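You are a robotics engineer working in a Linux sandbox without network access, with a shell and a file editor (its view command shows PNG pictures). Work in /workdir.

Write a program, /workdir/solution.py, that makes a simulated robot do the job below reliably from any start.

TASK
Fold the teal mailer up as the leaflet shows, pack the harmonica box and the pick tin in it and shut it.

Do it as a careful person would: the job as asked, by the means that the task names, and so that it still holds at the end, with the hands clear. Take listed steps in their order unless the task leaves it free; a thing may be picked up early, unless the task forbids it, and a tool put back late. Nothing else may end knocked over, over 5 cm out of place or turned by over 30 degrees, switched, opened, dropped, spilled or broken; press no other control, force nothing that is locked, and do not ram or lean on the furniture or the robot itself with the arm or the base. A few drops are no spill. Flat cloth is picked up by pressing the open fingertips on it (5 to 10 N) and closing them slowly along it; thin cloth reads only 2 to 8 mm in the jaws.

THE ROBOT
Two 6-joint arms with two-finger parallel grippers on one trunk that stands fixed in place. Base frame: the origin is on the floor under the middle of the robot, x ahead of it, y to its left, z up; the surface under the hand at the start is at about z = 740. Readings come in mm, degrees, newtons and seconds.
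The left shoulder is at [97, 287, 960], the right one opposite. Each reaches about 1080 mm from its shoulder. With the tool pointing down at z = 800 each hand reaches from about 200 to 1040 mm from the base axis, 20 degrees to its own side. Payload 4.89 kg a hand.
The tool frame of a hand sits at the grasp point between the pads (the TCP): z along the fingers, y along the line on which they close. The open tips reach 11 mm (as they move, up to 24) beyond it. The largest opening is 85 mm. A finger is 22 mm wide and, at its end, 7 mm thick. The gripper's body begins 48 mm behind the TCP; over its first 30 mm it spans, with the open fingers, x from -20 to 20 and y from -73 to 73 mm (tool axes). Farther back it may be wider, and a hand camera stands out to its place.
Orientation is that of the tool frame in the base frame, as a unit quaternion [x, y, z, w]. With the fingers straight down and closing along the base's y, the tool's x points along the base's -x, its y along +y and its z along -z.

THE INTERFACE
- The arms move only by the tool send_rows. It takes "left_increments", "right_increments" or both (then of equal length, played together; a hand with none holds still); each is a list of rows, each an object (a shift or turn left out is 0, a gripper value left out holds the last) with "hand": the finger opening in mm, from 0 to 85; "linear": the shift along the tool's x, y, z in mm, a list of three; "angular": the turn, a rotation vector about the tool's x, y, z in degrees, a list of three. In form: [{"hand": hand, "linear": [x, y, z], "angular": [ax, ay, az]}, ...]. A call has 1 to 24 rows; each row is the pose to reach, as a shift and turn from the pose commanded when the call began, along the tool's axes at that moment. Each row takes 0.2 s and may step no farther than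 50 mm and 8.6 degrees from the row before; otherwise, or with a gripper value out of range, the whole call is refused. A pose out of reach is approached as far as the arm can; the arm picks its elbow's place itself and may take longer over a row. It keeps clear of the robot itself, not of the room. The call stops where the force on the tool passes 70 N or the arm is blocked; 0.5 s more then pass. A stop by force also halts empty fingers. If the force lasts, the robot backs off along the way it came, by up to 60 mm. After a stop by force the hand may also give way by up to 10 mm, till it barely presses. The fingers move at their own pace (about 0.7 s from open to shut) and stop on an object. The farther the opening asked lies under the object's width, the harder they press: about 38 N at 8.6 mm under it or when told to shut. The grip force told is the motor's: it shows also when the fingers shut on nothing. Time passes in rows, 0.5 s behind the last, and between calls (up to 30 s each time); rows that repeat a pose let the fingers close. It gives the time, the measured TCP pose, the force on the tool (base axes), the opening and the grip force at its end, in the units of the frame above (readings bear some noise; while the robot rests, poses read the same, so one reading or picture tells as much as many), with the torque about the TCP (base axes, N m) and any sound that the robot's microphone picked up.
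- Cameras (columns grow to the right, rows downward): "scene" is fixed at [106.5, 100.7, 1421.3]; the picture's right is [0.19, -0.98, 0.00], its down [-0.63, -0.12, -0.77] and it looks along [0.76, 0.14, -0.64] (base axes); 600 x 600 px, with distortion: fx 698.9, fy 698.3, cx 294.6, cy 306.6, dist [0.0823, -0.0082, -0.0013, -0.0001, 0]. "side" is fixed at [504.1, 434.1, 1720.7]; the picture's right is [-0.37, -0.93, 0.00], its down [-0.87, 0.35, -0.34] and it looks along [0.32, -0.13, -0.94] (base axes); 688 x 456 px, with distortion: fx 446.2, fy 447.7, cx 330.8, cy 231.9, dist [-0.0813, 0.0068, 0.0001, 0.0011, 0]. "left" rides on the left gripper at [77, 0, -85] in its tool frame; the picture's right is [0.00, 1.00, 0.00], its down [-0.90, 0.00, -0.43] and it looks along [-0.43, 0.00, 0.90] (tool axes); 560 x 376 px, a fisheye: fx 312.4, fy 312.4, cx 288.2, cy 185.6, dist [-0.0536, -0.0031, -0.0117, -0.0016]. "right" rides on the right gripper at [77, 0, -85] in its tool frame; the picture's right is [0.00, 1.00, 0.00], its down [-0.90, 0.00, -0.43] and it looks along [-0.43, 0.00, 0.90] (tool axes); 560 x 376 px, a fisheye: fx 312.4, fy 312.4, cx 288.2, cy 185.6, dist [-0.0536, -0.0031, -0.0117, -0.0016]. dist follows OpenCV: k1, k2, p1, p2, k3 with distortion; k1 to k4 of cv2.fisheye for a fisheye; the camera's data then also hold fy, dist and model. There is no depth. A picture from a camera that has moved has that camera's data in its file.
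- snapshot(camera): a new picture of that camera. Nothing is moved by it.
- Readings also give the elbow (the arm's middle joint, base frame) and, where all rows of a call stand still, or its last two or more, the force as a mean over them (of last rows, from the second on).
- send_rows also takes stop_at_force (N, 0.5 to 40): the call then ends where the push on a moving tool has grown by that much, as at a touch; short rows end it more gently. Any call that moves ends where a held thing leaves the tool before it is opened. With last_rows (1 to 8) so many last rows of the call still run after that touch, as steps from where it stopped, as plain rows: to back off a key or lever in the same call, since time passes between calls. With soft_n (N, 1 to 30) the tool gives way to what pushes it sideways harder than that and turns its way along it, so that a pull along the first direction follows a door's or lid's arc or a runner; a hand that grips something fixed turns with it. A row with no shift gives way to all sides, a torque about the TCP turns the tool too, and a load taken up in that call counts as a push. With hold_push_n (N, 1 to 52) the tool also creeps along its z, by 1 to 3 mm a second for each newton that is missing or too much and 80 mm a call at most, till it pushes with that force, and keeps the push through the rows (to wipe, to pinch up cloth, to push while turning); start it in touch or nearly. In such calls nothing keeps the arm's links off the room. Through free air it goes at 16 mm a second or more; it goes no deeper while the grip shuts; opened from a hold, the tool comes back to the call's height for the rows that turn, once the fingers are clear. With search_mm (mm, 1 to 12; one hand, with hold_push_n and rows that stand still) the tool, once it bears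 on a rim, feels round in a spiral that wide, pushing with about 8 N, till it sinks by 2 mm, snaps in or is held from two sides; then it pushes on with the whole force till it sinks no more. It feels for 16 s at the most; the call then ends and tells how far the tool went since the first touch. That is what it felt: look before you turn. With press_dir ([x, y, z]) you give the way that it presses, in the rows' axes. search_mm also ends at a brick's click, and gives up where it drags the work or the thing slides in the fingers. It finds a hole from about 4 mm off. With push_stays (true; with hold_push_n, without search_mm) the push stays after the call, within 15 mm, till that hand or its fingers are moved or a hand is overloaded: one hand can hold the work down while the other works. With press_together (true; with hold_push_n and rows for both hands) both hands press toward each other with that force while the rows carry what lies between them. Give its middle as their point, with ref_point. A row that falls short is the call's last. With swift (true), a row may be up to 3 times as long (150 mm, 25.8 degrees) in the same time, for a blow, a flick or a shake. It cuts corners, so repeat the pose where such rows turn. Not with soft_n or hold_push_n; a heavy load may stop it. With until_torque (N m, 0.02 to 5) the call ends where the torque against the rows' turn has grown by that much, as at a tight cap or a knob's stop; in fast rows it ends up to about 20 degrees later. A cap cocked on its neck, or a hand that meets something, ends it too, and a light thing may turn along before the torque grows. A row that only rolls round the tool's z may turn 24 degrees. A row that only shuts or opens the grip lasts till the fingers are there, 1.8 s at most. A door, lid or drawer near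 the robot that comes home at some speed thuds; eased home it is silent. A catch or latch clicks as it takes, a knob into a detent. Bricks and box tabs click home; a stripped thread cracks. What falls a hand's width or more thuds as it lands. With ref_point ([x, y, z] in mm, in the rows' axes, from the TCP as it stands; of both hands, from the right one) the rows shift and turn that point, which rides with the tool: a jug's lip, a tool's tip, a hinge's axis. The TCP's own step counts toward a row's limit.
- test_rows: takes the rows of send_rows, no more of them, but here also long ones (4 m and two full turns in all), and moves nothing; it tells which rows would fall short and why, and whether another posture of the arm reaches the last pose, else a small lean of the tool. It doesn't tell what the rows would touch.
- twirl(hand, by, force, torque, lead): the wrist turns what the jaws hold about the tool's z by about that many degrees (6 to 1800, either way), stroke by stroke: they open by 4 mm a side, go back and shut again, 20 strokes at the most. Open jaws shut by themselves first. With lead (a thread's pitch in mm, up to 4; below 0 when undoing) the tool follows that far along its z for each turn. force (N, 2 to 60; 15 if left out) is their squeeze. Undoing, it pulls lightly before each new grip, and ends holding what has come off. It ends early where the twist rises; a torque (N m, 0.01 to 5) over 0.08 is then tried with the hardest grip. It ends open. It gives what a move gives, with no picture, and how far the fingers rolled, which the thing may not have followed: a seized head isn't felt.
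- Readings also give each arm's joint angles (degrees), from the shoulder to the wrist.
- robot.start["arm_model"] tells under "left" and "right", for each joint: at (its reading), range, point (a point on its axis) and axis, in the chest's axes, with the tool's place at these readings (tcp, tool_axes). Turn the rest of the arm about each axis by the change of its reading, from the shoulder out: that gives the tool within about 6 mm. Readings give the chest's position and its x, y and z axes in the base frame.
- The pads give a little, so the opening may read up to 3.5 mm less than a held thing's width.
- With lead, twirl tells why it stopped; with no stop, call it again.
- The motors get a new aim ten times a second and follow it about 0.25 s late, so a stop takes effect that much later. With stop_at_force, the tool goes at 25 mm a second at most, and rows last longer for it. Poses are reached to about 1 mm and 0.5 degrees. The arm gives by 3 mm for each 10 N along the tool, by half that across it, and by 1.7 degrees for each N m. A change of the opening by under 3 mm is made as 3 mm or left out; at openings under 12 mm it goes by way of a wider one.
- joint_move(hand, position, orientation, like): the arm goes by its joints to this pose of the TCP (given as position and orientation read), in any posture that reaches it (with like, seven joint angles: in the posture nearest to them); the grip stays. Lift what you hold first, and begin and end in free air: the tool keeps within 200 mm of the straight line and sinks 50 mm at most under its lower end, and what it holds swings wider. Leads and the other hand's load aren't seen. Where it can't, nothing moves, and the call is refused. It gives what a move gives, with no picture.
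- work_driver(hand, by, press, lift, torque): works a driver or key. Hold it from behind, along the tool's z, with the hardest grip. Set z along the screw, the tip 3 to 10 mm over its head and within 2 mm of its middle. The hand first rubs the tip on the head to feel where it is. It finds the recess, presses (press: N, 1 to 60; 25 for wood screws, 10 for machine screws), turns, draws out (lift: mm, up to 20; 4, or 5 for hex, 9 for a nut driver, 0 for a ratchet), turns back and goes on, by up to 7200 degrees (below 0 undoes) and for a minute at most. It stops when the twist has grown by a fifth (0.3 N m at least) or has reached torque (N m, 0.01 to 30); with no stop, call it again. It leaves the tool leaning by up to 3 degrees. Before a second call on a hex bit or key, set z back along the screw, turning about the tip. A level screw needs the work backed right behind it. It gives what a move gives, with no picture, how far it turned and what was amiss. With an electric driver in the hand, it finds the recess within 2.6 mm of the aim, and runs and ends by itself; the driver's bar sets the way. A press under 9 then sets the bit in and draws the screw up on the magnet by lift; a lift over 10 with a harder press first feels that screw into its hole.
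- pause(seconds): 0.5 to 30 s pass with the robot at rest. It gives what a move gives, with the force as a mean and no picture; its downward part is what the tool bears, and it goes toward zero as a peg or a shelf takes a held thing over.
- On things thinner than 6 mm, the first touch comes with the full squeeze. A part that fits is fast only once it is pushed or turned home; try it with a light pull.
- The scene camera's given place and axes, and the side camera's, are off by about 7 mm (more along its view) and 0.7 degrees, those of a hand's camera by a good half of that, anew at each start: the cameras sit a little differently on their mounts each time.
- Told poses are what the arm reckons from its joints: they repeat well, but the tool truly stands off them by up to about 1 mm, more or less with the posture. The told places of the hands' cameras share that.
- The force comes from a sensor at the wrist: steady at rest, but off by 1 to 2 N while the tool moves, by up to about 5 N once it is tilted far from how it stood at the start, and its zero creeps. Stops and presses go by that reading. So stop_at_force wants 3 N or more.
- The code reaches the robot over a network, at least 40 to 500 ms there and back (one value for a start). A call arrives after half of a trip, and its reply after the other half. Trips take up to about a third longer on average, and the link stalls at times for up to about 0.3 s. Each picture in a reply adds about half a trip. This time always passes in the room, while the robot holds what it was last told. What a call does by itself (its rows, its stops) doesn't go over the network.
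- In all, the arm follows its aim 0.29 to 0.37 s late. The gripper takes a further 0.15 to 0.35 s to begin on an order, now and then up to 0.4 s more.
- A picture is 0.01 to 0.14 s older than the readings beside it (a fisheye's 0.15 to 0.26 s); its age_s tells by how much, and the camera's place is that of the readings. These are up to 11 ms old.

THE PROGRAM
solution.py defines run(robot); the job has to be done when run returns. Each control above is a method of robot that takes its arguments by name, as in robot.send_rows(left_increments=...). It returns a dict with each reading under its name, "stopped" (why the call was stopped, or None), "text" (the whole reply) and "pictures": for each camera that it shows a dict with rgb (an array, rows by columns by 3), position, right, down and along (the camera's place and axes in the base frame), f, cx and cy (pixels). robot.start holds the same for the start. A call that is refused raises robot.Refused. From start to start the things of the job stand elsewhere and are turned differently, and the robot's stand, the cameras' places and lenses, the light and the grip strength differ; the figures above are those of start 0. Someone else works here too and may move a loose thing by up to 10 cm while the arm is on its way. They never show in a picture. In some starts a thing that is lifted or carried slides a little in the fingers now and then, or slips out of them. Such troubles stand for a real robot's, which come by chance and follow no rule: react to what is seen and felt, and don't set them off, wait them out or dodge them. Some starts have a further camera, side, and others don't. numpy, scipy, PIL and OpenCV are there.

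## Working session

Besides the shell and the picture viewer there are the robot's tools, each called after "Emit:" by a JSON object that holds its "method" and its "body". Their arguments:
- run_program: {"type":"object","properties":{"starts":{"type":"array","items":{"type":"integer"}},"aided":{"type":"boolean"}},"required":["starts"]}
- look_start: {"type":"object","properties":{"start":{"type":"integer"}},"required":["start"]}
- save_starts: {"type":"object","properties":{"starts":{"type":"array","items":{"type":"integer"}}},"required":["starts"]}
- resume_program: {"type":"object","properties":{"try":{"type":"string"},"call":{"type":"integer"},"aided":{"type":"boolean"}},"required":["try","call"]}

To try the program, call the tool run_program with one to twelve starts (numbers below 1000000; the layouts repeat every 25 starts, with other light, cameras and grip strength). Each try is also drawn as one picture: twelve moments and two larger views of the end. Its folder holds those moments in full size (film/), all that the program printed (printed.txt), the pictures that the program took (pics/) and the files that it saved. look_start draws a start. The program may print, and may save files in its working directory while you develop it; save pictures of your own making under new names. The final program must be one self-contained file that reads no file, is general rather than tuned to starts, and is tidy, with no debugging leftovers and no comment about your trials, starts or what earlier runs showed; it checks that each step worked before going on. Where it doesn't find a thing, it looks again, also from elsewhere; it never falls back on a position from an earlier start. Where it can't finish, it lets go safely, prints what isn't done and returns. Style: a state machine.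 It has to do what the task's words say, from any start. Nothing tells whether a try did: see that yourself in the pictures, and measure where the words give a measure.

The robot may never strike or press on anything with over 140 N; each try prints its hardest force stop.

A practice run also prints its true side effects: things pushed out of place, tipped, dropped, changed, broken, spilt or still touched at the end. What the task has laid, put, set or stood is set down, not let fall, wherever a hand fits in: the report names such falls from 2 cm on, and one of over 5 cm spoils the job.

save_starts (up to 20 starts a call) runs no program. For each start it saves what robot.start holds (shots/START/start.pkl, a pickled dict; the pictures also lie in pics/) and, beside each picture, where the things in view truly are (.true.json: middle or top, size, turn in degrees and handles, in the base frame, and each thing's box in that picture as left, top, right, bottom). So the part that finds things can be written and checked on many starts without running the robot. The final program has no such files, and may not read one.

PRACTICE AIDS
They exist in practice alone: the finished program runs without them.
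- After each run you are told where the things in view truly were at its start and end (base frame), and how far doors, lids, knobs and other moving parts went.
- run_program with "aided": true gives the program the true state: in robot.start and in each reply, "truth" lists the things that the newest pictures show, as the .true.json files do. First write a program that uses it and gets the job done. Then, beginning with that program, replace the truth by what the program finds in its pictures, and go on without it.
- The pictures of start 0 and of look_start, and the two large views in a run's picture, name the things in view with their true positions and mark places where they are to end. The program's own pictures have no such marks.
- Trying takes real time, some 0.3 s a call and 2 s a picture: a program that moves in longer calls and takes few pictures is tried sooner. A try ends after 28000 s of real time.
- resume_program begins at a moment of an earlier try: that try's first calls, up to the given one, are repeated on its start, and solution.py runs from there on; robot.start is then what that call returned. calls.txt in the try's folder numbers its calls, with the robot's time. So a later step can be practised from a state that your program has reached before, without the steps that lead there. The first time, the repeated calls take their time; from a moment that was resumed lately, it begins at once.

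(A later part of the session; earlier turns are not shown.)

Emit:
{"method": "run_program", "body": {"starts": [400,404,406,407,408,410,413,415,417,420,422,423], "aided": false}}

```text
start 400: the program ran to its end; ended at 386 s after 246 calls; force stops 0; side effects: none; picture: runs/042_start400/film.png
truly, at the start (base frame, mm): teal mailer middle [787.0, 253.0, 741.0], turned -124.0 degrees; harmonica box middle [992.0, 518.0, 750.0], turned -100.0 degrees; teal mailer inside top [791.0, 251.0, 743.0], turned -124.0 degrees; pick tin middle [580.0, 46.0, 748.0], turned 59.0 degrees; yellow patch plug middle [689.0, -103.0, 747.0], turned -43.0 degrees; teal mailer right inner wall middle [687.0, 103.0, 741.0], turned to -0.0 degrees (shut 90.0, open 0.0); yellow patch plug middle [717.0, -131.0, 747.0], turned -43.0 degrees; yellow patch lead middle [616.0, -205.0, 743.0]; teal mailer right wall top middle [705.0, 130.0, 741.0], turned to -0.0 degrees (shut 90.0, open 0.0); blue patch plug middle [746.0, -159.0, 747.0], turned -43.0 degrees; teal mailer right outer wall middle [724.0, 159.0, 741.0], turned to -0.0 degrees (shut 90.0, open 0.0); teal mailer right front ear middle [670.0, 212.0, 741.0], turned to -0.0 degrees (shut 90.0, open 0.0); blue patch plug middle [774.0, -188.0, 747.0], turned -43.0 degrees; blue patch lead middle [673.0, -261.0, 743.0]; teal mailer right back ear middle [794.0, 129.0, 741.0], turned to 0.0 degrees (shut 90.0, open 0.0); teal mailer left front ear middle [781.0, 378.0, 741.0], turned to -0.0 degrees (shut 90.0, open 0.0)
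truly, at the end (base frame, mm): teal mailer middle [578.0, 95.0, 741.0], turned -101.0 degrees; harmonica box middle [572.0, 99.0, 770.0], turned -101.0 degrees; teal mailer inside top [582.0, 94.0, 743.0], turned -101.0 degrees; pick tin middle [568.0, 96.0, 751.0], turned 80.0 degrees; teal mailer left wall top middle [593.0, 174.0, 802.0], turned to 91.9 degrees (shut 90.0, open 0.0); teal mailer left outer wall middle [593.0, 177.0, 772.0], turned to 89.5 degrees (shut 90.0, open 0.0); teal mailer left lid wing middle [592.0, 161.0, 779.0], turned to 103.2 degrees (shut 90.0, open 0.0); teal mailer left inner wall middle [592.0, 170.0, 773.0], turned to 87.4 degrees (shut 90.0, open 0.0); teal mailer left front ear middle [567.0, 179.0, 771.0], turned to 89.4 degrees (shut 90.0, open 0.0); teal mailer left back ear middle [618.0, 169.0, 770.0], turned to 89.4 degrees (shut 90.0, open 0.0); teal mailer right wall top middle [563.0, 16.0, 802.0], turned to 93.2 degrees (shut 90.0, open 0.0); teal mailer lid middle [578.0, 95.0, 800.0], turned to 91.5 degrees (shut 90.0, open 0.0); teal mailer tuck flap middle [536.0, 103.0, 771.0], turned to 88.1 degrees (shut 90.0, open 0.0); teal mailer front wall middle [533.0, 104.0, 772.0], turned to 89.2 degrees (shut 90.0, open 0.0); teal mailer right lid wing middle [567.0, 28.0, 779.0], turned to 100.6 degrees (shut 90.0, open 0.0); teal mailer back wall middle [622.0, 87.0, 772.0], turned to 91.2 degrees (shut 90.0, open 0.0)
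truly, parts that move: teal mailer right inner wall turns from 90 (shut) to 0 (open) degrees: -0 at the start, -0 to 109.4 on the way, 86.1 at the end; teal mailer right wall top turns from 90 (shut) to 0 (open) degrees: -0 at the start, -0 to 98.5 on the way, 93.2 at the end; teal mailer right outer wall turns from 90 (shut) to 0 (open) degrees: -0 at the start, -0 to 90.3 on the way, 90.3 at the end; teal mailer right front ear turns from 90 (shut) to 0 (open) degrees: -0 at the start, -0 to 89.8 on the way, 89.7 at the end; teal mailer right back ear turns from 90 (shut) to 0 (open) degrees: 0 at the start, 0 to 89.9 on the way, 89.7 at the end; teal mailer left front ear turns from 90 (shut) to 0 (open) degrees: -0 at the start, -0 to 89.7 on the way, 89.4 at the end; teal mailer back wall turns from 90 (shut) to 0 (open) degrees: -0 at the start, -0 to 91.3 on the way, 91.2 at the end; teal mailer front wall turns from 90 (shut) to 0 (open) degrees: 0 at the start, -0.6 to 90 on the way, 89.2 at the end
park tin: the right hand's grip reads 34.3 mm
The mailer is packed and shut.

start 404: the program ran to its end; ended at 465 s after 246 calls; force stops 0; side effects: none; picture: runs/042_start404/film.png
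truly, at the start (base frame, mm): teal mailer middle [802.0, 337.0, 741.0], turned -105.0 degrees; harmonica box middle [1057.0, 553.0, 750.0], turned -125.0 degrees; teal mailer inside top [806.0, 336.0, 743.0], turned -105.0 degrees; pick tin middle [590.0, 62.0, 748.0], turned -159.0 degrees; yellow patch plug middle [654.0, -68.0, 747.0], turned -43.0 degrees; yellow patch lead middle [581.0, -169.0, 743.0]; yellow patch plug middle [682.0, -96.0, 747.0], turned -43.0 degrees; blue patch plug middle [710.0, -124.0, 747.0], turned -43.0 degrees; blue patch lead middle [637.0, -225.0, 743.0]; blue patch plug middle [739.0, -152.0, 747.0], turned -43.0 degrees; purple patch plug middle [767.0, -181.0, 747.0], turned -43.0 degrees; purple patch lead middle [694.0, -282.0, 743.0]; teal mailer left front ear middle [757.0, 453.0, 741.0], turned to -0.0 degrees (shut 90.0, open 0.0); purple patch plug middle [795.0, -209.0, 747.0], turned -43.0 degrees; teal mailer right inner wall middle [755.0, 163.0, 741.0], turned to -0.0 degrees (shut 90.0, open 0.0); teal mailer front wall middle [729.0, 357.0, 741.0], turned to 0.0 degrees (shut 90.0, open 0.0)
truly, at the end (base frame, mm): teal mailer middle [540.0, 133.0, 741.0], turned -98.0 degrees; harmonica box middle [534.0, 136.0, 770.0], turned 81.0 degrees; teal mailer inside top [544.0, 133.0, 743.0], turned -98.0 degrees; pick tin middle [532.0, 134.0, 751.0], turned -98.0 degrees; teal mailer left wall top middle [552.0, 213.0, 802.0], turned to 94.8 degrees (shut 90.0, open 0.0); teal mailer left outer wall middle [553.0, 216.0, 772.0], turned to 89.6 degrees (shut 90.0, open 0.0); teal mailer left lid wing middle [552.0, 199.0, 779.0], turned to 103.2 degrees (shut 90.0, open 0.0); teal mailer left inner wall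 middle [552.0, 209.0, 772.0], turned to 84.6 degrees (shut 90.0, open 0.0); teal mailer left front ear middle [526.0, 217.0, 771.0], turned to 89.4 degrees (shut 90.0, open 0.0); teal mailer left back ear middle [577.0, 209.0, 770.0], turned to 89.4 degrees (shut 90.0, open 0.0); teal mailer right wall top middle [529.0, 54.0, 802.0], turned to 90.5 degrees (shut 90.0, open 0.0); teal mailer lid middle [541.0, 133.0, 800.0], turned to 91.5 degrees (shut 90.0, open 0.0); teal mailer tuck flap middle [498.0, 140.0, 771.0], turned to 88.1 degrees (shut 90.0, open 0.0); teal mailer front wall middle [495.0, 140.0, 772.0], turned to 89.2 degrees (shut 90.0, open 0.0); teal mailer right lid wing middle [532.0, 66.0, 779.0], turned to 100.8 degrees (shut 90.0, open 0.0); teal mailer back wall middle [585.0, 127.0, 772.0], turned to 91.2 degrees (shut 90.0, open 0.0)
truly, parts that move: teal mailer left front ear turns from 90 (shut) to 0 (open) degrees: -0 at the start, -0 to 89.9 on the way, 89.4 at the end; teal mailer right inner wall turns from 90 (shut) to 0 (open) degrees: -0 at the start, -0 to 109.7 on the way, 88.8 at the end; teal mailer front wall turns from 90 (shut) to 0 (open) degrees: 0 at the start, -0.4 to 90.1 on the way, 89.2 at the end; teal mailer back wall turns from 90 (shut) to 0 (open) degrees: -0 at the start, -0 to 91.3 on the way, 91.2 at the end; teal mailer right outer wall turns from 90 (shut) to 0 (open) degrees: -0 at the start, -0 to 90.2 on the way, 89.9 at the end; teal mailer right back ear turns from 90 (shut) to 0 (open) degrees: 0 at the start, 0 to 89.7 on the way, 89.4 at the end; teal mailer left outer wall turns from 90 (shut) to 0 (open) degrees: -0 at the start, -0 to 90.4 on the way, 89.6 at the end; teal mailer left back ear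 turns from 90 (shut) to 0 (open) degrees: 0 at the start, 0 to 89.9 on the way, 89.4 at the end
The mailer is packed and shut.

start 406: the program ran to its end; ended at 422 s after 246 calls; force stops 0; side effects: none; picture: runs/042_start406/film.png
truly, at the start (base frame, mm): teal mailer middle [853.0, 307.0, 741.0], turned 150.0 degrees; harmonica box middle [1078.0, 499.0, 750.0], turned 176.0 degrees; teal mailer inside top [851.0, 304.0, 743.0], turned 150.0 degrees; pick tin middle [625.0, 84.0, 748.0], turned -4.0 degrees; yellow patch plug middle [689.0, -103.0, 747.0], turned -43.0 degrees; yellow patch plug middle [717.0, -131.0, 747.0], turned -43.0 degrees; yellow patch lead middle [616.0, -205.0, 743.0]; teal mailer tuck flap middle [744.0, 115.0, 741.0], turned to -0.0 degrees (shut 90.0, open 0.0); teal mailer right inner wall middle [696.0, 397.0, 741.0], turned to -0.0 degrees (shut 90.0, open 0.0); blue patch plug middle [746.0, -159.0, 747.0], turned -43.0 degrees; teal mailer right lid wing middle [697.0, 224.0, 741.0], turned to 0.0 degrees (shut 90.0, open 0.0); teal mailer right wall top middle [724.0, 381.0, 741.0], turned to -0.0 degrees (shut 90.0, open 0.0); teal mailer lid middle [779.0, 177.0, 741.0], turned to -0.0 degrees (shut 90.0, open 0.0); blue patch plug middle [774.0, -188.0, 747.0], turned -43.0 degrees; blue patch lead middle [673.0, -261.0, 743.0]
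truly, at the end (base frame, mm): teal mailer middle [578.0, 95.0, 741.0], turned -100.0 degrees; harmonica box middle [570.0, 97.0, 770.0], turned 80.0 degrees; teal mailer inside top [582.0, 94.0, 743.0], turned -100.0 degrees; pick tin middle [572.0, 94.0, 751.0], turned 81.0 degrees; teal mailer left wall top middle [591.0, 174.0, 802.0], turned to 94.7 degrees (shut 90.0, open 0.0); teal mailer left outer wall middle [592.0, 177.0, 772.0], turned to 89.6 degrees (shut 90.0, open 0.0); teal mailer left lid wing middle [591.0, 160.0, 779.0], turned to 103.2 degrees (shut 90.0, open 0.0); teal mailer left inner wall middle [591.0, 170.0, 772.0], turned to 84.6 degrees (shut 90.0, open 0.0); teal mailer left front ear middle [565.0, 178.0, 771.0], turned to 89.4 degrees (shut 90.0, open 0.0); teal mailer left back ear middle [616.0, 169.0, 770.0], turned to 89.4 degrees (shut 90.0, open 0.0); teal mailer right wall top middle [565.0, 16.0, 802.0], turned to 92.7 degrees (shut 90.0, open 0.0); teal mailer lid middle [578.0, 95.0, 800.0], turned to 91.5 degrees (shut 90.0, open 0.0); teal mailer tuck flap middle [536.0, 102.0, 771.0], turned to 88.1 degrees (shut 90.0, open 0.0); teal mailer front wall middle [533.0, 102.0, 772.0], turned to 89.2 degrees (shut 90.0, open 0.0); teal mailer right lid wing middle [569.0, 27.0, 779.0], turned to 100.7 degrees (shut 90.0, open 0.0); teal mailer back wall middle [622.0, 87.0, 772.0], turned to 91.2 degrees (shut 90.0, open 0.0)
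truly, parts that move: teal mailer tuck flap turns from 90 (shut) to 0 (open) degrees: -0 at the start, -0 to 115.4 on the way, 88.1 at the end; teal mailer right inner wall turns from 90 (shut) to 0 (open) degrees: -0 at the start, -0 to 109.5 on the way, 86.6 at the end; teal mailer right lid wing turns from 90 (shut) to 0 (open) degrees: 0 at the start, -1.4 to 172 on the way, 100.7 at the end; teal mailer right wall top turns from 90 (shut) to 0 (open) degrees: -0 at the start, -0 to 98.5 on the way, 92.7 at the end; teal mailer lid turns from 90 (shut) to 0 (open) degrees: -0 at the start, -25.3 to 91.5 on the way, 91.5 at the end; teal mailer back wall turns from 90 (shut) to 0 (open) degrees: -0 at the start, -0 to 91.3 on the way, 91.2 at the end; teal mailer right back ear turns from 90 (shut) to 0 (open) degrees: 0 at the start, 0 to 89.5 on the way, 89.4 at the end; teal mailer right outer wall turns from 90 (shut) to 0 (open) degrees: -0 at the start, -0 to 90 on the way, 89.6 at the end
The mailer is packed and shut.

start 407: the program ran to its end; ended at 412 s after 264 calls; force stops 0; side effects: none; picture: runs/042_start407/film.png
truly, at the start (base frame, mm): teal mailer middle [792.0, 269.0, 741.0], turned 176.0 degrees; harmonica box middle [1024.0, 490.0, 750.0], turned 144.0 degrees; teal mailer inside top [792.0, 265.0, 743.0], turned 176.0 degrees; pick tin middle [624.0, 24.0, 748.0], turned 55.0 degrees; yellow patch plug middle [689.0, -103.0, 747.0], turned -43.0 degrees; yellow patch lead middle [616.0, -205.0, 743.0]; teal mailer right front ear middle [698.0, 350.0, 741.0], turned to -0.0 degrees (shut 90.0, open 0.0); yellow patch plug middle [717.0, -131.0, 747.0], turned -43.0 degrees; teal mailer right inner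 wall middle [612.0, 281.0, 741.0], turned to -0.0 degrees (shut 90.0, open 0.0); teal mailer right wall top middle [645.0, 279.0, 741.0], turned to -0.0 degrees (shut 90.0, open 0.0); blue patch plug middle [746.0, -159.0, 747.0], turned -43.0 degrees; teal mailer right outer wall middle [679.0, 277.0, 741.0], turned to -0.0 degrees (shut 90.0, open 0.0); blue patch lead middle [673.0, -261.0, 743.0]; teal mailer front wall middle [797.0, 345.0, 741.0], turned to 0.0 degrees (shut 90.0, open 0.0); blue patch plug middle [774.0, -188.0, 747.0], turned -43.0 degrees; teal mailer right lid wing middle [689.0, 126.0, 741.0], turned to 0.0 degrees (shut 90.0, open 0.0)
truly, at the end (base frame, mm): teal mailer middle [576.0, 98.0, 741.0], turned -101.0 degrees; harmonica box middle [569.0, 102.0, 770.0], turned 80.0 degrees; teal mailer inside top [580.0, 97.0, 743.0], turned -101.0 degrees; pick tin middle [569.0, 100.0, 751.0], turned 80.0 degrees; teal mailer left wall top middle [591.0, 177.0, 802.0], turned to 94.2 degrees (shut 90.0, open 0.0); teal mailer left outer wall middle [592.0, 180.0, 772.0], turned to 89.6 degrees (shut 90.0, open 0.0); teal mailer left lid wing middle [591.0, 163.0, 779.0], turned to 103.2 degrees (shut 90.0, open 0.0); teal mailer left inner wall middle [590.0, 173.0, 772.0], turned to 85.1 degrees (shut 90.0, open 0.0); teal mailer left front ear middle [565.0, 181.0, 771.0], turned to 89.4 degrees (shut 90.0, open 0.0); teal mailer left back ear middle [616.0, 172.0, 770.0], turned to 89.4 degrees (shut 90.0, open 0.0); teal mailer right wall top middle [561.0, 19.0, 802.0], turned to 91.2 degrees (shut 90.0, open 0.0); teal mailer lid middle [576.0, 98.0, 800.0], turned to 91.5 degrees (shut 90.0, open 0.0); teal mailer tuck flap middle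 [534.0, 106.0, 771.0], turned to 88.1 degrees (shut 90.0, open 0.0); teal mailer front wall middle [531.0, 107.0, 772.0], turned to 89.2 degrees (shut 90.0, open 0.0); teal mailer right lid wing middle [565.0, 31.0, 779.0], turned to 100.6 degrees (shut 90.0, open 0.0); teal mailer back wall middle [620.0, 89.0, 772.0], turned to 91.2 degrees (shut 90.0, open 0.0)
truly, parts that move: teal mailer right front ear turns from 90 (shut) to 0 (open) degrees: -0 at the start, -0 to 89.7 on the way, 89.4 at the end; teal mailer right inner wall turns from 90 (shut) to 0 (open) degrees: -0 at the start, -0 to 102 on the way, 88.1 at the end; teal mailer right wall top turns from 90 (shut) to 0 (open) degrees: -0 at the start, -0 to 98.5 on the way, 91.2 at the end; teal mailer right outer wall turns from 90 (shut) to 0 (open) degrees: -0 at the start, -0 to 90.2 on the way, 89.7 at the end; teal mailer front wall turns from 90 (shut) to 0 (open) degrees: 0 at the start, -0.1 to 90.1 on the way, 89.2 at the end; teal mailer right lid wing turns from 90 (shut) to 0 (open) degrees: 0 at the start, -1.2 to 172 on the way, 100.6 at the end; teal mailer back wall turns from 90 (shut) to 0 (open) degrees: -0 at the start, -0 to 91.3 on the way, 91.2 at the end; teal mailer right back ear turns from 90 (shut) to 0 (open) degrees: 0 at the start, 0 to 89.7 on the way, 89.4 at the end
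raise side: the mailer has shifted in the fingers
The mailer is packed and shut.

start 408: the program ran to its end; ended at 461 s after 245 calls; force stops 0; side effects: none; picture: runs/042_start408/film.png
truly, at the start (base frame, mm): teal mailer middle [799.0, 234.0, 741.0], turned -69.0 degrees; harmonica box middle [1016.0, 604.0, 750.0], turned 104.0 degrees; teal mailer inside top [803.0, 236.0, 743.0], turned -69.0 degrees; pick tin middle [568.0, 87.0, 748.0], turned 83.0 degrees; yellow patch plug middle [689.0, -103.0, 747.0], turned -43.0 degrees; yellow patch plug middle [717.0, -131.0, 747.0], turned -43.0 degrees; yellow patch lead middle [616.0, -205.0, 743.0]; blue patch plug middle [746.0, -159.0, 747.0], turned -43.0 degrees; blue patch lead middle [673.0, -261.0, 743.0]; teal mailer right front ear middle [764.0, 115.0, 741.0], turned to -0.0 degrees (shut 90.0, open 0.0); blue patch plug middle [774.0, -188.0, 747.0], turned -43.0 degrees; teal mailer left inner wall middle [735.0, 404.0, 741.0], turned to -0.0 degrees (shut 90.0, open 0.0); teal mailer left front ear middle [694.0, 301.0, 741.0], turned to -0.0 degrees (shut 90.0, open 0.0); teal mailer left wall top middle [747.0, 373.0, 741.0], turned to -0.0 degrees (shut 90.0, open 0.0); teal mailer front wall middle [728.0, 208.0, 741.0], turned to 0.0 degrees (shut 90.0, open 0.0); purple patch plug middle [802.0, -216.0, 747.0], turned -43.0 degrees
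truly, at the end (base frame, mm): teal mailer middle [577.0, 96.0, 741.0], turned -101.0 degrees; harmonica box middle [569.0, 100.0, 770.0], turned 79.0 degrees; teal mailer inside top [580.0, 95.0, 743.0], turned -101.0 degrees; pick tin middle [570.0, 96.0, 751.0], turned -100.0 degrees; teal mailer left wall top middle [592.0, 174.0, 802.0], turned to 92.3 degrees (shut 90.0, open 0.0); teal mailer left outer wall middle [592.0, 178.0, 772.0], turned to 89.6 degrees (shut 90.0, open 0.0); teal mailer left lid wing middle [591.0, 161.0, 779.0], turned to 103.2 degrees (shut 90.0, open 0.0); teal mailer left inner wall middle [591.0, 171.0, 773.0], turned to 87.1 degrees (shut 90.0, open 0.0); teal mailer left front ear middle [566.0, 179.0, 771.0], turned to 89.4 degrees (shut 90.0, open 0.0); teal mailer left back ear middle [616.0, 170.0, 770.0], turned to 89.4 degrees (shut 90.0, open 0.0); teal mailer right wall top middle [561.0, 17.0, 802.0], turned to 94.2 degrees (shut 90.0, open 0.0); teal mailer lid middle [577.0, 96.0, 800.0], turned to 91.5 degrees (shut 90.0, open 0.0); teal mailer tuck flap middle [534.0, 104.0, 771.0], turned to 88.1 degrees (shut 90.0, open 0.0); teal mailer front wall middle [531.0, 104.0, 772.0], turned to 89.2 degrees (shut 90.0, open 0.0); teal mailer right lid wing middle [566.0, 29.0, 779.0], turned to 101.0 degrees (shut 90.0, open 0.0); teal mailer back wall middle [621.0, 87.0, 772.0], turned to 91.1 degrees (shut 90.0, open 0.0)
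truly, parts that move: teal mailer right front ear turns from 90 (shut) to 0 (open) degrees: -0 at the start, -0 to 89.5 on the way, 89.4 at the end; teal mailer left inner wall turns from 90 (shut) to 0 (open) degrees: -0 at the start, -0 to 109 on the way, 87.1 at the end; teal mailer left front ear turns from 90 (shut) to 0 (open) degrees: -0 at the start, -0 to 89.8 on the way, 89.4 at the end; teal mailer left wall top turns from 90 (shut) to 0 (open) degrees: -0 at the start, -0 to 98.2 on the way, 92.3 at the end; teal mailer front wall turns from 90 (shut) to 0 (open) degrees: 0 at the start, -0.2 to 90 on the way, 89.2 at the end; teal mailer back wall turns from 90 (shut) to 0 (open) degrees: -0 at the start, -0 to 91.3 on the way, 91.1 at the end; teal mailer left outer wall turns from 90 (shut) to 0 (open) degrees: -0 at the start, -0 to 90.3 on the way, 89.6 at the end; teal mailer left back ear turns from 90 (shut) to 0 (open) degrees: 0 at the start, 0 to 89.8 on the way, 89.4 at the end
The mailer is packed and shut.

start 410: the program ran to its end; ended at 469 s after 280 calls; force stops 0; side effects: none; picture: runs/042_start410/film.png
truly, at the start (base frame, mm): teal mailer middle [779.0, 332.0, 741.0], turned -115.0 degrees; harmonica box middle [1060.0, 562.0, 750.0], turned 164.0 degrees; teal mailer inside top [783.0, 330.0, 743.0], turned -115.0 degrees; pick tin middle [517.0, 105.0, 748.0], turned -8.0 degrees; yellow patch plug middle [654.0, -68.0, 747.0], turned -43.0 degrees; yellow patch plug middle [682.0, -96.0, 747.0], turned -43.0 degrees; yellow patch lead middle [581.0, -169.0, 743.0]; blue patch plug middle [710.0, -124.0, 747.0], turned -43.0 degrees; blue patch plug middle [739.0, -152.0, 747.0], turned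 -43.0 degrees; blue patch lead middle [637.0, -225.0, 743.0]; teal mailer right inner wall middle [701.0, 168.0, 741.0], turned to -0.0 degrees (shut 90.0, open 0.0); purple patch plug middle [767.0, -181.0, 747.0], turned -43.0 degrees; teal mailer right wall top middle [715.0, 198.0, 741.0], turned to -0.0 degrees (shut 90.0, open 0.0); purple patch lead middle [694.0, -282.0, 743.0]; purple patch plug middle [795.0, -209.0, 747.0], turned -43.0 degrees; teal mailer right outer wall middle [730.0, 229.0, 741.0], turned to -0.0 degrees (shut 90.0, open 0.0)
truly, at the end (base frame, mm): teal mailer middle [542.0, 127.0, 741.0], turned -100.0 degrees; harmonica box middle [537.0, 132.0, 770.0], turned 79.0 degrees; teal mailer inside top [546.0, 127.0, 743.0], turned -100.0 degrees; pick tin middle [535.0, 128.0, 751.0], turned 81.0 degrees; teal mailer left wall top middle [556.0, 206.0, 802.0], turned to 94.6 degrees (shut 90.0, open 0.0); teal mailer left outer wall middle [556.0, 210.0, 772.0], turned to 89.6 degrees (shut 90.0, open 0.0); teal mailer left lid wing middle [556.0, 193.0, 779.0], turned to 103.2 degrees (shut 90.0, open 0.0); teal mailer left inner wall middle [555.0, 202.0, 772.0], turned to 84.8 degrees (shut 90.0, open 0.0); teal mailer left front ear middle [530.0, 211.0, 771.0], turned to 89.4 degrees (shut 90.0, open 0.0); teal mailer left back ear middle [581.0, 202.0, 770.0], turned to 89.4 degrees (shut 90.0, open 0.0); teal mailer right wall top middle [528.0, 48.0, 802.0], turned to 92.0 degrees (shut 90.0, open 0.0); teal mailer lid middle [542.0, 127.0, 801.0], turned to 91.5 degrees (shut 90.0, open 0.0); teal mailer tuck flap middle [500.0, 135.0, 772.0], turned to 88.1 degrees (shut 90.0, open 0.0); teal mailer front wall middle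 [497.0, 135.0, 772.0], turned to 89.3 degrees (shut 90.0, open 0.0); teal mailer right lid wing middle [532.0, 60.0, 779.0], turned to 101.4 degrees (shut 90.0, open 0.0); teal mailer back wall middle [586.0, 120.0, 772.0], turned to 91.1 degrees (shut 90.0, open 0.0)
truly, parts that move: teal mailer right inner wall turns from 90 (shut) to 0 (open) degrees: -0 at the start, -0 to 109.2 on the way, 87.4 at the end; teal mailer right wall top turns from 90 (shut) to 0 (open) degrees: -0 at the start, -0 to 98.5 on the way, 92 at the end; teal mailer right outer wall turns from 90 (shut) to 0 (open) degrees: -0 at the start, -0 to 90.3 on the way, 90.2 at the end; teal mailer back wall turns from 90 (shut) to 0 (open) degrees: -0 at the start, -0 to 91.3 on the way, 91.1 at the end; teal mailer left back ear turns from 90 (shut) to 0 (open) degrees: 0 at the start, 0 to 89.9 on the way, 89.4 at the end; teal mailer right back ear turns from 90 (shut) to 0 (open) degrees: 0 at the start, 0 to 89.8 on the way, 89.6 at the end; teal mailer front wall turns from 90 (shut) to 0 (open) degrees: 0 at the start, -0.3 to 90.3 on the way, 89.3 at the end; teal mailer lid turns from 90 (shut) to 0 (open) degrees: -0 at the start, -26.2 to 91.5 on the way, 91.5 at the end
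pack item: the left hand's grip reads 28.5 mm
check packed: the harmonica box is not in the mailer
shut lid: the lid has sprung open
The mailer is packed and shut.

start 413: the program ran to its end; ended at 527 s after 274 calls; force stops 0; side effects: none; picture: runs/042_start413/film.png
truly, at the start (base frame, mm): teal mailer middle [740.0, 275.0, 741.0], turned 97.0 degrees; harmonica box middle [997.0, 579.0, 750.0], turned 18.0 degrees; teal mailer inside top [736.0, 275.0, 743.0], turned 97.0 degrees; pick tin middle [571.0, 52.0, 748.0], turned -13.0 degrees; yellow patch plug middle [654.0, -68.0, 747.0], turned -43.0 degrees; teal mailer left lid wing middle [603.0, 164.0, 741.0], turned to 0.0 degrees (shut 90.0, open 0.0); yellow patch plug middle [682.0, -96.0, 747.0], turned -43.0 degrees; teal mailer right lid wing middle [581.0, 351.0, 741.0], turned to 0.0 degrees (shut 90.0, open 0.0); teal mailer left back ear middle [678.0, 167.0, 741.0], turned to 0.0 degrees (shut 90.0, open 0.0); yellow patch lead middle [581.0, -169.0, 743.0]; blue patch plug middle [710.0, -124.0, 747.0], turned -43.0 degrees; teal mailer left inner wall middle [762.0, 96.0, 741.0], turned to -0.0 degrees (shut 90.0, open 0.0); teal mailer left wall top middle [758.0, 128.0, 741.0], turned to -0.0 degrees (shut 90.0, open 0.0); teal mailer tuck flap middle [521.0, 249.0, 741.0], turned to -0.0 degrees (shut 90.0, open 0.0); teal mailer lid middle [591.0, 257.0, 741.0], turned to -0.0 degrees (shut 90.0, open 0.0); teal mailer left outer wall middle [754.0, 162.0, 741.0], turned to -0.0 degrees (shut 90.0, open 0.0)
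truly, at the end (base frame, mm): teal mailer middle [539.0, 132.0, 741.0], turned -96.0 degrees; harmonica box middle [529.0, 133.0, 770.0], turned -96.0 degrees; teal mailer inside top [543.0, 131.0, 743.0], turned -96.0 degrees; pick tin middle [534.0, 130.0, 751.0], turned 85.0 degrees; teal mailer left wall top middle [547.0, 211.0, 802.0], turned to 93.7 degrees (shut 90.0, open 0.0); teal mailer left outer wall middle [548.0, 215.0, 772.0], turned to 89.6 degrees (shut 90.0, open 0.0); teal mailer left lid wing middle [548.0, 198.0, 779.0], turned to 103.2 degrees (shut 90.0, open 0.0); teal mailer left inner wall middle [547.0, 207.0, 772.0], turned to 85.7 degrees (shut 90.0, open 0.0); teal mailer left front ear middle [521.0, 214.0, 771.0], turned to 89.4 degrees (shut 90.0, open 0.0); teal mailer left back ear middle [573.0, 208.0, 770.0], turned to 89.4 degrees (shut 90.0, open 0.0); teal mailer lid middle [539.0, 131.0, 800.0], turned to 91.5 degrees (shut 90.0, open 0.0); teal mailer right wall top middle [530.0, 52.0, 802.0], turned to 92.1 degrees (shut 90.0, open 0.0); teal mailer tuck flap middle [496.0, 136.0, 771.0], turned to 88.1 degrees (shut 90.0, open 0.0); teal mailer front wall middle [493.0, 137.0, 772.0], turned to 89.2 degrees (shut 90.0, open 0.0); teal mailer back wall middle [583.0, 127.0, 772.0], turned to 91.2 degrees (shut 90.0, open 0.0); teal mailer right lid wing middle [533.0, 64.0, 779.0], turned to 100.9 degrees (shut 90.0, open 0.0)
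truly, parts that move: teal mailer left lid wing turns from 90 (shut) to 0 (open) degrees: 0 at the start, 0 to 172 on the way, 103.2 at the end; teal mailer right lid wing turns from 90 (shut) to 0 (open) degrees: 0 at the start, -1 to 172 on the way, 100.9 at the end; teal mailer left back ear turns from 90 (shut) to 0 (open) degrees: 0 at the start, 0 to 89.7 on the way, 89.4 at the end; teal mailer left inner wall turns from 90 (shut) to 0 (open) degrees: -0 at the start, -0 to 108.8 on the way, 85.7 at the end; teal mailer left wall top turns from 90 (shut) to 0 (open) degrees: -0 at the start, -0 to 98.2 on the way, 93.7 at the end; teal mailer tuck flap turns from 90 (shut) to 0 (open) degrees: -0 at the start, -0 to 115.4 on the way, 88.1 at the end; teal mailer lid turns from 90 (shut) to 0 (open) degrees: -0 at the start, -25.5 to 91.5 on the way, 91.5 at the end; teal mailer left outer wall turns from 90 (shut) to 0 (open) degrees: -0 at the start, -0 to 90.2 on the way, 89.6 at the end
park tin: the right hand's grip reads 34.3 mm
The mailer is packed and shut.

start 415: the program ran to its end; ended at 381 s after 236 calls; force stops 0; side effects: none; picture: runs/042_start415/film.png
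truly, at the start (base frame, mm): teal mailer middle [789.0, 300.0, 741.0], turned -149.0 degrees; harmonica box middle [1094.0, 499.0, 750.0], turned -3.0 degrees; teal mailer inside top [791.0, 297.0, 743.0], turned -149.0 degrees; pick tin middle [630.0, 80.0, 748.0], turned 100.0 degrees; yellow patch plug middle [689.0, -103.0, 747.0], turned -43.0 degrees; yellow patch plug middle [717.0, -131.0, 747.0], turned -43.0 degrees; yellow patch lead middle [616.0, -205.0, 743.0]; blue patch plug middle [746.0, -159.0, 747.0], turned -43.0 degrees; teal mailer right front ear middle [666.0, 313.0, 741.0], turned to -0.0 degrees (shut 90.0, open 0.0); teal mailer right inner wall middle [635.0, 207.0, 741.0], turned to -0.0 degrees (shut 90.0, open 0.0); blue patch lead middle [673.0, -261.0, 743.0]; blue patch plug middle [774.0, -188.0, 747.0], turned -43.0 degrees; teal mailer right wall top middle [663.0, 224.0, 741.0], turned to -0.0 degrees (shut 90.0, open 0.0); teal mailer right lid wing middle [786.0, 124.0, 741.0], turned to 0.0 degrees (shut 90.0, open 0.0); teal mailer right back ear middle [743.0, 185.0, 741.0], turned to 0.0 degrees (shut 90.0, open 0.0); teal mailer right outer wall middle [692.0, 241.0, 741.0], turned to -0.0 degrees (shut 90.0, open 0.0)
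truly, at the end (base frame, mm): teal mailer middle [577.0, 96.0, 741.0], turned -100.0 degrees; harmonica box middle [570.0, 101.0, 770.0], turned -100.0 degrees; teal mailer inside top [581.0, 95.0, 743.0], turned -100.0 degrees; pick tin middle [569.0, 98.0, 751.0], turned -99.0 degrees; teal mailer left wall top middle [591.0, 175.0, 802.0], turned to 94.8 degrees (shut 90.0, open 0.0); teal mailer left outer wall middle [592.0, 178.0, 772.0], turned to 89.6 degrees (shut 90.0, open 0.0); teal mailer left lid wing middle [591.0, 162.0, 779.0], turned to 103.1 degrees (shut 90.0, open 0.0); teal mailer left inner wall middle [591.0, 171.0, 772.0], turned to 84.5 degrees (shut 90.0, open 0.0); teal mailer left front ear middle [565.0, 179.0, 771.0], turned to 89.4 degrees (shut 90.0, open 0.0); teal mailer left back ear middle [616.0, 170.0, 770.0], turned to 89.4 degrees (shut 90.0, open 0.0); teal mailer right wall top middle [563.0, 17.0, 802.0], turned to 94.6 degrees (shut 90.0, open 0.0); teal mailer lid middle [578.0, 96.0, 800.0], turned to 91.5 degrees (shut 90.0, open 0.0); teal mailer tuck flap middle [535.0, 103.0, 771.0], turned to 88.1 degrees (shut 90.0, open 0.0); teal mailer front wall middle [532.0, 104.0, 772.0], turned to 89.2 degrees (shut 90.0, open 0.0); teal mailer right lid wing middle [567.0, 29.0, 779.0], turned to 100.5 degrees (shut 90.0, open 0.0); teal mailer back wall middle [621.0, 88.0, 772.0], turned to 91.2 degrees (shut 90.0, open 0.0)
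truly, parts that move: teal mailer right front ear turns from 90 (shut) to 0 (open) degrees: -0 at the start, -0 to 89.8 on the way, 89.4 at the end; teal mailer right inner wall turns from 90 (shut) to 0 (open) degrees: -0 at the start, -0 to 108.2 on the way, 84.7 at the end; teal mailer right wall top turns from 90 (shut) to 0 (open) degrees: -0 at the start, -0 to 98.6 on the way, 94.6 at the end; teal mailer right lid wing turns from 90 (shut) to 0 (open) degrees: 0 at the start, -1.5 to 172 on the way, 100.5 at the end; teal mailer right back ear turns from 90 (shut) to 0 (open) degrees: 0 at the start, 0 to 89.9 on the way, 89.4 at the end; teal mailer right outer wall turns from 90 (shut) to 0 (open) degrees: -0 at the start, -0 to 90.4 on the way, 89.6 at the end; teal mailer back wall turns from 90 (shut) to 0 (open) degrees: -0 at the start, -0 to 91.3 on the way, 91.2 at the end; teal mailer lid turns from 90 (shut) to 0 (open) degrees: -0 at the start, -25.3 to 91.5 on the way, 91.5 at the end
The mailer is packed and shut.

start 417: the program ran to its end; ended at 430 s after 245 calls; force stops 0; side effects: none; picture: runs/042_start417/film.png
truly, at the start (base frame, mm): teal mailer middle [777.0, 398.0, 741.0], turned -167.0 degrees; harmonica box middle [1035.0, 610.0, 750.0], turned 70.0 degrees; teal mailer inside top [778.0, 394.0, 743.0], turned -167.0 degrees; pick tin middle [552.0, 113.0, 748.0], turned -86.0 degrees; yellow patch plug middle [654.0, 3.0, 747.0], turned -43.0 degrees; yellow patch lead middle [581.0, -98.0, 743.0]; teal mailer right inner wall middle [601.0, 357.0, 741.0], turned to -0.0 degrees (shut 90.0, open 0.0); teal mailer right front ear middle [663.0, 448.0, 741.0], turned to -0.0 degrees (shut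 90.0, open 0.0); yellow patch plug middle [682.0, -25.0, 747.0], turned -43.0 degrees; teal mailer right wall top middle [633.0, 365.0, 741.0], turned to -0.0 degrees (shut 90.0, open 0.0); teal mailer right outer wall middle [666.0, 372.0, 741.0], turned to -0.0 degrees (shut 90.0, open 0.0); blue patch plug middle [710.0, -53.0, 747.0], turned -43.0 degrees; blue patch lead middle [637.0, -155.0, 743.0]; teal mailer front wall middle [760.0, 472.0, 741.0], turned to 0.0 degrees (shut 90.0, open 0.0); teal mailer right lid wing middle [719.0, 231.0, 741.0], turned to 0.0 degrees (shut 90.0, open 0.0); blue patch plug middle [739.0, -82.0, 747.0], turned -43.0 degrees
truly, at the end (base frame, mm): teal mailer middle [506.0, 166.0, 741.0], turned -99.0 degrees; harmonica box middle [499.0, 171.0, 770.0], turned -99.0 degrees; teal mailer inside top [510.0, 165.0, 743.0], turned -99.0 degrees; pick tin middle [498.0, 168.0, 751.0], turned 82.0 degrees; teal mailer left wall top middle [519.0, 245.0, 802.0], turned to 92.3 degrees (shut 90.0, open 0.0); teal mailer left outer wall middle [519.0, 248.0, 772.0], turned to 89.5 degrees (shut 90.0, open 0.0); teal mailer left lid wing middle [519.0, 231.0, 779.0], turned to 103.2 degrees (shut 90.0, open 0.0); teal mailer left inner wall middle [518.0, 241.0, 773.0], turned to 87.1 degrees (shut 90.0, open 0.0); teal mailer left front ear middle [493.0, 249.0, 771.0], turned to 89.4 degrees (shut 90.0, open 0.0); teal mailer left back ear middle [544.0, 241.0, 770.0], turned to 89.4 degrees (shut 90.0, open 0.0); teal mailer right wall top middle [493.0, 86.0, 802.0], turned to 94.5 degrees (shut 90.0, open 0.0); teal mailer lid middle [506.0, 165.0, 800.0], turned to 91.5 degrees (shut 90.0, open 0.0); teal mailer right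 lid wing middle [497.0, 98.0, 779.0], turned to 100.8 degrees (shut 90.0, open 0.0); teal mailer tuck flap middle [464.0, 172.0, 771.0], turned to 88.1 degrees (shut 90.0, open 0.0); teal mailer front wall middle [461.0, 173.0, 772.0], turned to 89.2 degrees (shut 90.0, open 0.0); teal mailer back wall middle [550.0, 158.0, 772.0], turned to 91.2 degrees (shut 90.0, open 0.0)
truly, parts that move: teal mailer right inner wall turns from 90 (shut) to 0 (open) degrees: -0 at the start, -0 to 108.5 on the way, 84.8 at the end; teal mailer right front ear turns from 90 (shut) to 0 (open) degrees: -0 at the start, -0 to 89.5 on the way, 89.4 at the end; teal mailer right wall top turns from 90 (shut) to 0 (open) degrees: -0 at the start, -0 to 98.5 on the way, 94.5 at the end; teal mailer right outer wall turns from 90 (shut) to 0 (open) degrees: -0 at the start, -0 to 90 on the way, 90 at the end; teal mailer front wall turns from 90 (shut) to 0 (open) degrees: 0 at the start, -0.2 to 90.1 on the way, 89.2 at the end; teal mailer right lid wing turns from 90 (shut) to 0 (open) degrees: 0 at the start, -1.4 to 172 on the way, 100.8 at the end; teal mailer back wall turns from 90 (shut) to 0 (open) degrees: -0 at the start, -0 to 91.3 on the way, 91.2 at the end; teal mailer right back ear turns from 90 (shut) to 0 (open) degrees: 0 at the start, 0 to 89.5 on the way, 89.4 at the end
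The mailer is packed and shut.

start 420: the program ran to its end; ended at 428 s after 274 calls; force stops 0; side effects: none; picture: runs/042_start420/film.png
truly, at the start (base frame, mm): teal mailer middle [768.0, 379.0, 741.0], turned -136.0 degrees; harmonica box middle [1035.0, 511.0, 750.0], turned 167.0 degrees; teal mailer inside top [771.0, 376.0, 743.0], turned -136.0 degrees; pick tin middle [597.0, 65.0, 748.0], turned -120.0 degrees; yellow patch plug middle [654.0, -68.0, 747.0], turned -43.0 degrees; yellow patch plug middle [682.0, -96.0, 747.0], turned -43.0 degrees; blue patch plug middle [710.0, -124.0, 747.0], turned -43.0 degrees; yellow patch lead middle [581.0, -169.0, 743.0]; blue patch plug middle [739.0, -152.0, 747.0], turned -43.0 degrees; blue patch lead middle [637.0, -225.0, 743.0]; purple patch plug middle [767.0, -181.0, 747.0], turned -43.0 degrees; teal mailer right inner wall middle [638.0, 253.0, 741.0], turned to -0.0 degrees (shut 90.0, open 0.0); purple patch plug middle [795.0, -209.0, 747.0], turned -43.0 degrees; teal mailer right lid wing middle [805.0, 206.0, 741.0], turned to 0.0 degrees (shut 90.0, open 0.0); purple patch lead middle [694.0, -282.0, 743.0]; teal mailer right wall top middle [662.0, 276.0, 741.0], turned to -0.0 degrees (shut 90.0, open 0.0)
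truly, at the end (base frame, mm): teal mailer middle [543.0, 129.0, 741.0], turned -98.0 degrees; harmonica box middle [537.0, 132.0, 770.0], turned 82.0 degrees; teal mailer inside top [547.0, 129.0, 743.0], turned -98.0 degrees; pick tin middle [536.0, 132.0, 751.0], turned -97.0 degrees; teal mailer left wall top middle [554.0, 209.0, 802.0], turned to 93.9 degrees (shut 90.0, open 0.0); teal mailer left outer wall middle [554.0, 212.0, 772.0], turned to 89.6 degrees (shut 90.0, open 0.0); teal mailer left lid wing middle [554.0, 195.0, 779.0], turned to 103.1 degrees (shut 90.0, open 0.0); teal mailer left inner wall middle [553.0, 205.0, 772.0], turned to 85.5 degrees (shut 90.0, open 0.0); teal mailer left front ear middle [528.0, 212.0, 771.0], turned to 89.4 degrees (shut 90.0, open 0.0); teal mailer left back ear middle [579.0, 205.0, 770.0], turned to 89.4 degrees (shut 90.0, open 0.0); teal mailer right wall top middle [532.0, 50.0, 802.0], turned to 94.6 degrees (shut 90.0, open 0.0); teal mailer lid middle [543.0, 129.0, 800.0], turned to 91.5 degrees (shut 90.0, open 0.0); teal mailer tuck flap middle [500.0, 135.0, 771.0], turned to 88.1 degrees (shut 90.0, open 0.0); teal mailer right lid wing middle [535.0, 62.0, 779.0], turned to 100.4 degrees (shut 90.0, open 0.0); teal mailer front wall middle [497.0, 136.0, 772.0], turned to 89.3 degrees (shut 90.0, open 0.0); teal mailer back wall middle [587.0, 123.0, 772.0], turned to 91.1 degrees (shut 90.0, open 0.0)
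truly, parts that move: teal mailer right inner wall turns from 90 (shut) to 0 (open) degrees: -0 at the start, -0 to 109.4 on the way, 84.8 at the end; teal mailer right lid wing turns from 90 (shut) to 0 (open) degrees: 0 at the start, -1.5 to 172 on the way, 100.4 at the end; teal mailer right wall top turns from 90 (shut) to 0 (open) degrees: -0 at the start, -0 to 98.5 on the way, 94.6 at the end; teal mailer back wall turns from 90 (shut) to 0 (open) degrees: -0 at the start, -0 to 91.3 on the way, 91.1 at the end; teal mailer right back ear turns from 90 (shut) to 0 (open) degrees: 0 at the start, 0 to 89.4 on the way, 89.4 at the end; teal mailer lid turns from 90 (shut) to 0 (open) degrees: -0 at the start, -25.1 to 91.5 on the way, 91.5 at the end; teal mailer left back ear turns from 90 (shut) to 0 (open) degrees: 0 at the start, 0 to 89.9 on the way, 89.4 at the end; teal mailer right outer wall turns from 90 (shut) to 0 (open) degrees: -0 at the start, -0 to 90 on the way, 89.7 at the end
raise side: the right hand has lost its hold
shut lid: the lid has sprung open
The mailer is packed and shut.

start 422: the program ran to its end; ended at 399 s after 244 calls; force stops 0; side effects: none; picture: runs/042_start422/film.png
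truly, at the start (base frame, mm): teal mailer middle [807.0, 317.0, 741.0], turned -165.0 degrees; harmonica box middle [1017.0, 583.0, 750.0], turned 88.0 degrees; teal mailer inside top [808.0, 313.0, 743.0], turned -165.0 degrees; pick tin middle [577.0, 103.0, 748.0], turned 108.0 degrees; yellow patch plug middle [654.0, -68.0, 747.0], turned -43.0 degrees; yellow patch plug middle [682.0, -96.0, 747.0], turned -43.0 degrees; yellow patch lead middle [581.0, -169.0, 743.0]; blue patch plug middle [710.0, -124.0, 747.0], turned -43.0 degrees; blue patch lead middle [637.0, -225.0, 743.0]; blue patch plug middle [739.0, -152.0, 747.0], turned -43.0 degrees; purple patch plug middle [767.0, -181.0, 747.0], turned -43.0 degrees; teal mailer right lid wing middle [756.0, 148.0, 741.0], turned to 0.0 degrees (shut 90.0, open 0.0); purple patch lead middle [694.0, -282.0, 743.0]; purple patch plug middle [795.0, -209.0, 747.0], turned -43.0 degrees; teal mailer right back ear middle [731.0, 219.0, 741.0], turned to 0.0 degrees (shut 90.0, open 0.0); teal mailer right inner wall middle [633.0, 269.0, 741.0], turned to -0.0 degrees (shut 90.0, open 0.0)
truly, at the end (base frame, mm): teal mailer middle [541.0, 130.0, 742.0], turned -98.0 degrees; harmonica box middle [534.0, 133.0, 771.0], turned 82.0 degrees; teal mailer inside top [545.0, 129.0, 743.0], turned -98.0 degrees; pick tin middle [533.0, 131.0, 752.0], turned -98.0 degrees; teal mailer left wall top middle [553.0, 209.0, 802.0], turned to 94.8 degrees (shut 90.0, open 0.0); teal mailer left outer wall middle [553.0, 213.0, 772.0], turned to 89.6 degrees (shut 90.0, open 0.0); teal mailer left lid wing middle [553.0, 196.0, 779.0], turned to 103.2 degrees (shut 90.0, open 0.0); teal mailer left inner wall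 middle [552.0, 206.0, 772.0], turned to 84.5 degrees (shut 90.0, open 0.0); teal mailer left front ear middle [527.0, 213.0, 771.0], turned to 89.4 degrees (shut 90.0, open 0.0); teal mailer left back ear middle [578.0, 206.0, 770.0], turned to 89.4 degrees (shut 90.0, open 0.0); teal mailer right wall top middle [529.0, 51.0, 802.0], turned to 94.5 degrees (shut 90.0, open 0.0); teal mailer lid middle [541.0, 130.0, 800.0], turned to 91.5 degrees (shut 90.0, open 0.0); teal mailer right lid wing middle [533.0, 63.0, 779.0], turned to 101.2 degrees (shut 90.0, open 0.0); teal mailer tuck flap middle [499.0, 136.0, 771.0], turned to 88.1 degrees (shut 90.0, open 0.0); teal mailer front wall middle [496.0, 137.0, 772.0], turned to 89.2 degrees (shut 90.0, open 0.0); teal mailer back wall middle [585.0, 124.0, 772.0], turned to 91.2 degrees (shut 90.0, open 0.0)
truly, parts that move: teal mailer right lid wing turns from 90 (shut) to 0 (open) degrees: 0 at the start, -1.5 to 172 on the way, 101.2 at the end; teal mailer right back ear turns from 90 (shut) to 0 (open) degrees: 0 at the start, 0 to 89.5 on the way, 89.4 at the end; teal mailer right inner wall turns from 90 (shut) to 0 (open) degrees: -0 at the start, -0 to 109.3 on the way, 84.8 at the end; teal mailer back wall turns from 90 (shut) to 0 (open) degrees: -0 at the start, -0 to 91.3 on the way, 91.2 at the end; teal mailer right outer wall turns from 90 (shut) to 0 (open) degrees: -0 at the start, -0 to 90 on the way, 89.6 at the end; teal mailer lid turns from 90 (shut) to 0 (open) degrees: -0 at the start, -25.3 to 91.5 on the way, 91.5 at the end; teal mailer front wall turns from 90 (shut) to 0 (open) degrees: 0 at the start, -0.1 to 90.2 on the way, 89.2 at the end; teal mailer left back ear turns from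 90 (shut) to 0 (open) degrees: 0 at the start, 0 to 89.8 on the way, 89.4 at the end
The mailer is packed and shut.

start 423: the program ran to its end; ended at 381 s after 240 calls; force stops 0; side effects: none; picture: runs/042_start423/film.png
truly, at the start (base frame, mm): teal mailer middle [804.0, 329.0, 741.0], turned 164.0 degrees; harmonica box middle [1060.0, 539.0, 750.0], turned -79.0 degrees; teal mailer inside top [802.0, 325.0, 743.0], turned 164.0 degrees; pick tin middle [599.0, 133.0, 748.0], turned -115.0 degrees; yellow patch plug middle [654.0, -68.0, 747.0], turned -43.0 degrees; yellow patch plug middle [682.0, -96.0, 747.0], turned -43.0 degrees; yellow patch lead middle [581.0, -169.0, 743.0]; blue patch plug middle [710.0, -124.0, 747.0], turned -43.0 degrees; teal mailer tuck flap middle [742.0, 117.0, 741.0], turned to -0.0 degrees (shut 90.0, open 0.0); blue patch plug middle [739.0, -152.0, 747.0], turned -43.0 degrees; blue patch lead middle [637.0, -225.0, 743.0]; teal mailer right lid wing middle [672.0, 211.0, 741.0], turned to 0.0 degrees (shut 90.0, open 0.0); teal mailer right inner wall middle [630.0, 379.0, 741.0], turned to -0.0 degrees (shut 90.0, open 0.0); purple patch plug middle [767.0, -181.0, 747.0], turned -43.0 degrees; teal mailer lid middle [762.0, 184.0, 741.0], turned to -0.0 degrees (shut 90.0, open 0.0); teal mailer right wall top middle [662.0, 370.0, 741.0], turned to -0.0 degrees (shut 90.0, open 0.0)
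truly, at the end (base frame, mm): teal mailer middle [542.0, 129.0, 742.0], turned -99.0 degrees; harmonica box middle [535.0, 133.0, 771.0], turned -99.0 degrees; teal mailer inside top [546.0, 128.0, 743.0], turned -99.0 degrees; pick tin middle [533.0, 130.0, 752.0], turned -98.0 degrees; teal mailer left wall top middle [554.0, 208.0, 802.0], turned to 94.8 degrees (shut 90.0, open 0.0); teal mailer left outer wall middle [554.0, 212.0, 772.0], turned to 89.6 degrees (shut 90.0, open 0.0); teal mailer left lid wing middle [554.0, 195.0, 779.0], turned to 103.2 degrees (shut 90.0, open 0.0); teal mailer left inner wall middle [553.0, 204.0, 772.0], turned to 84.5 degrees (shut 90.0, open 0.0); teal mailer left front ear middle [528.0, 212.0, 771.0], turned to 89.4 degrees (shut 90.0, open 0.0); teal mailer left back ear middle [579.0, 204.0, 770.0], turned to 89.4 degrees (shut 90.0, open 0.0); teal mailer right wall top middle [530.0, 50.0, 803.0], turned to 89.8 degrees (shut 90.0, open 0.0); teal mailer lid middle [542.0, 129.0, 800.0], turned to 91.5 degrees (shut 90.0, open 0.0); teal mailer tuck flap middle [499.0, 135.0, 771.0], turned to 88.1 degrees (shut 90.0, open 0.0); teal mailer front wall middle [496.0, 136.0, 772.0], turned to 89.2 degrees (shut 90.0, open 0.0); teal mailer right lid wing middle [533.0, 61.0, 779.0], turned to 100.7 degrees (shut 90.0, open 0.0); teal mailer back wall middle [586.0, 122.0, 772.0], turned to 91.2 degrees (shut 90.0, open 0.0)
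truly, parts that move: teal mailer tuck flap turns from 90 (shut) to 0 (open) degrees: -0 at the start, -0 to 115.4 on the way, 88.1 at the end; teal mailer right lid wing turns from 90 (shut) to 0 (open) degrees: 0 at the start, -1.4 to 172 on the way, 100.7 at the end; teal mailer right inner wall turns from 90 (shut) to 0 (open) degrees: -0 at the start, -0 to 109.1 on the way, 89.5 at the end; teal mailer lid turns from 90 (shut) to 0 (open) degrees: -0 at the start, -25.2 to 91.5 on the way, 91.5 at the end; teal mailer right wall top turns from 90 (shut) to 0 (open) degrees: -0 at the start, -0 to 98.5 on the way, 89.8 at the end; teal mailer back wall turns from 90 (shut) to 0 (open) degrees: -0 at the start, -0 to 91.3 on the way, 91.2 at the end; teal mailer right back ear turns from 90 (shut) to 0 (open) degrees: 0 at the start, 0 to 89.7 on the way, 89.4 at the end; teal mailer left back ear turns from 90 (shut) to 0 (open) degrees: 0 at the start, 0 to 89.8 on the way, 89.4 at the end
The mailer is packed and shut.
```

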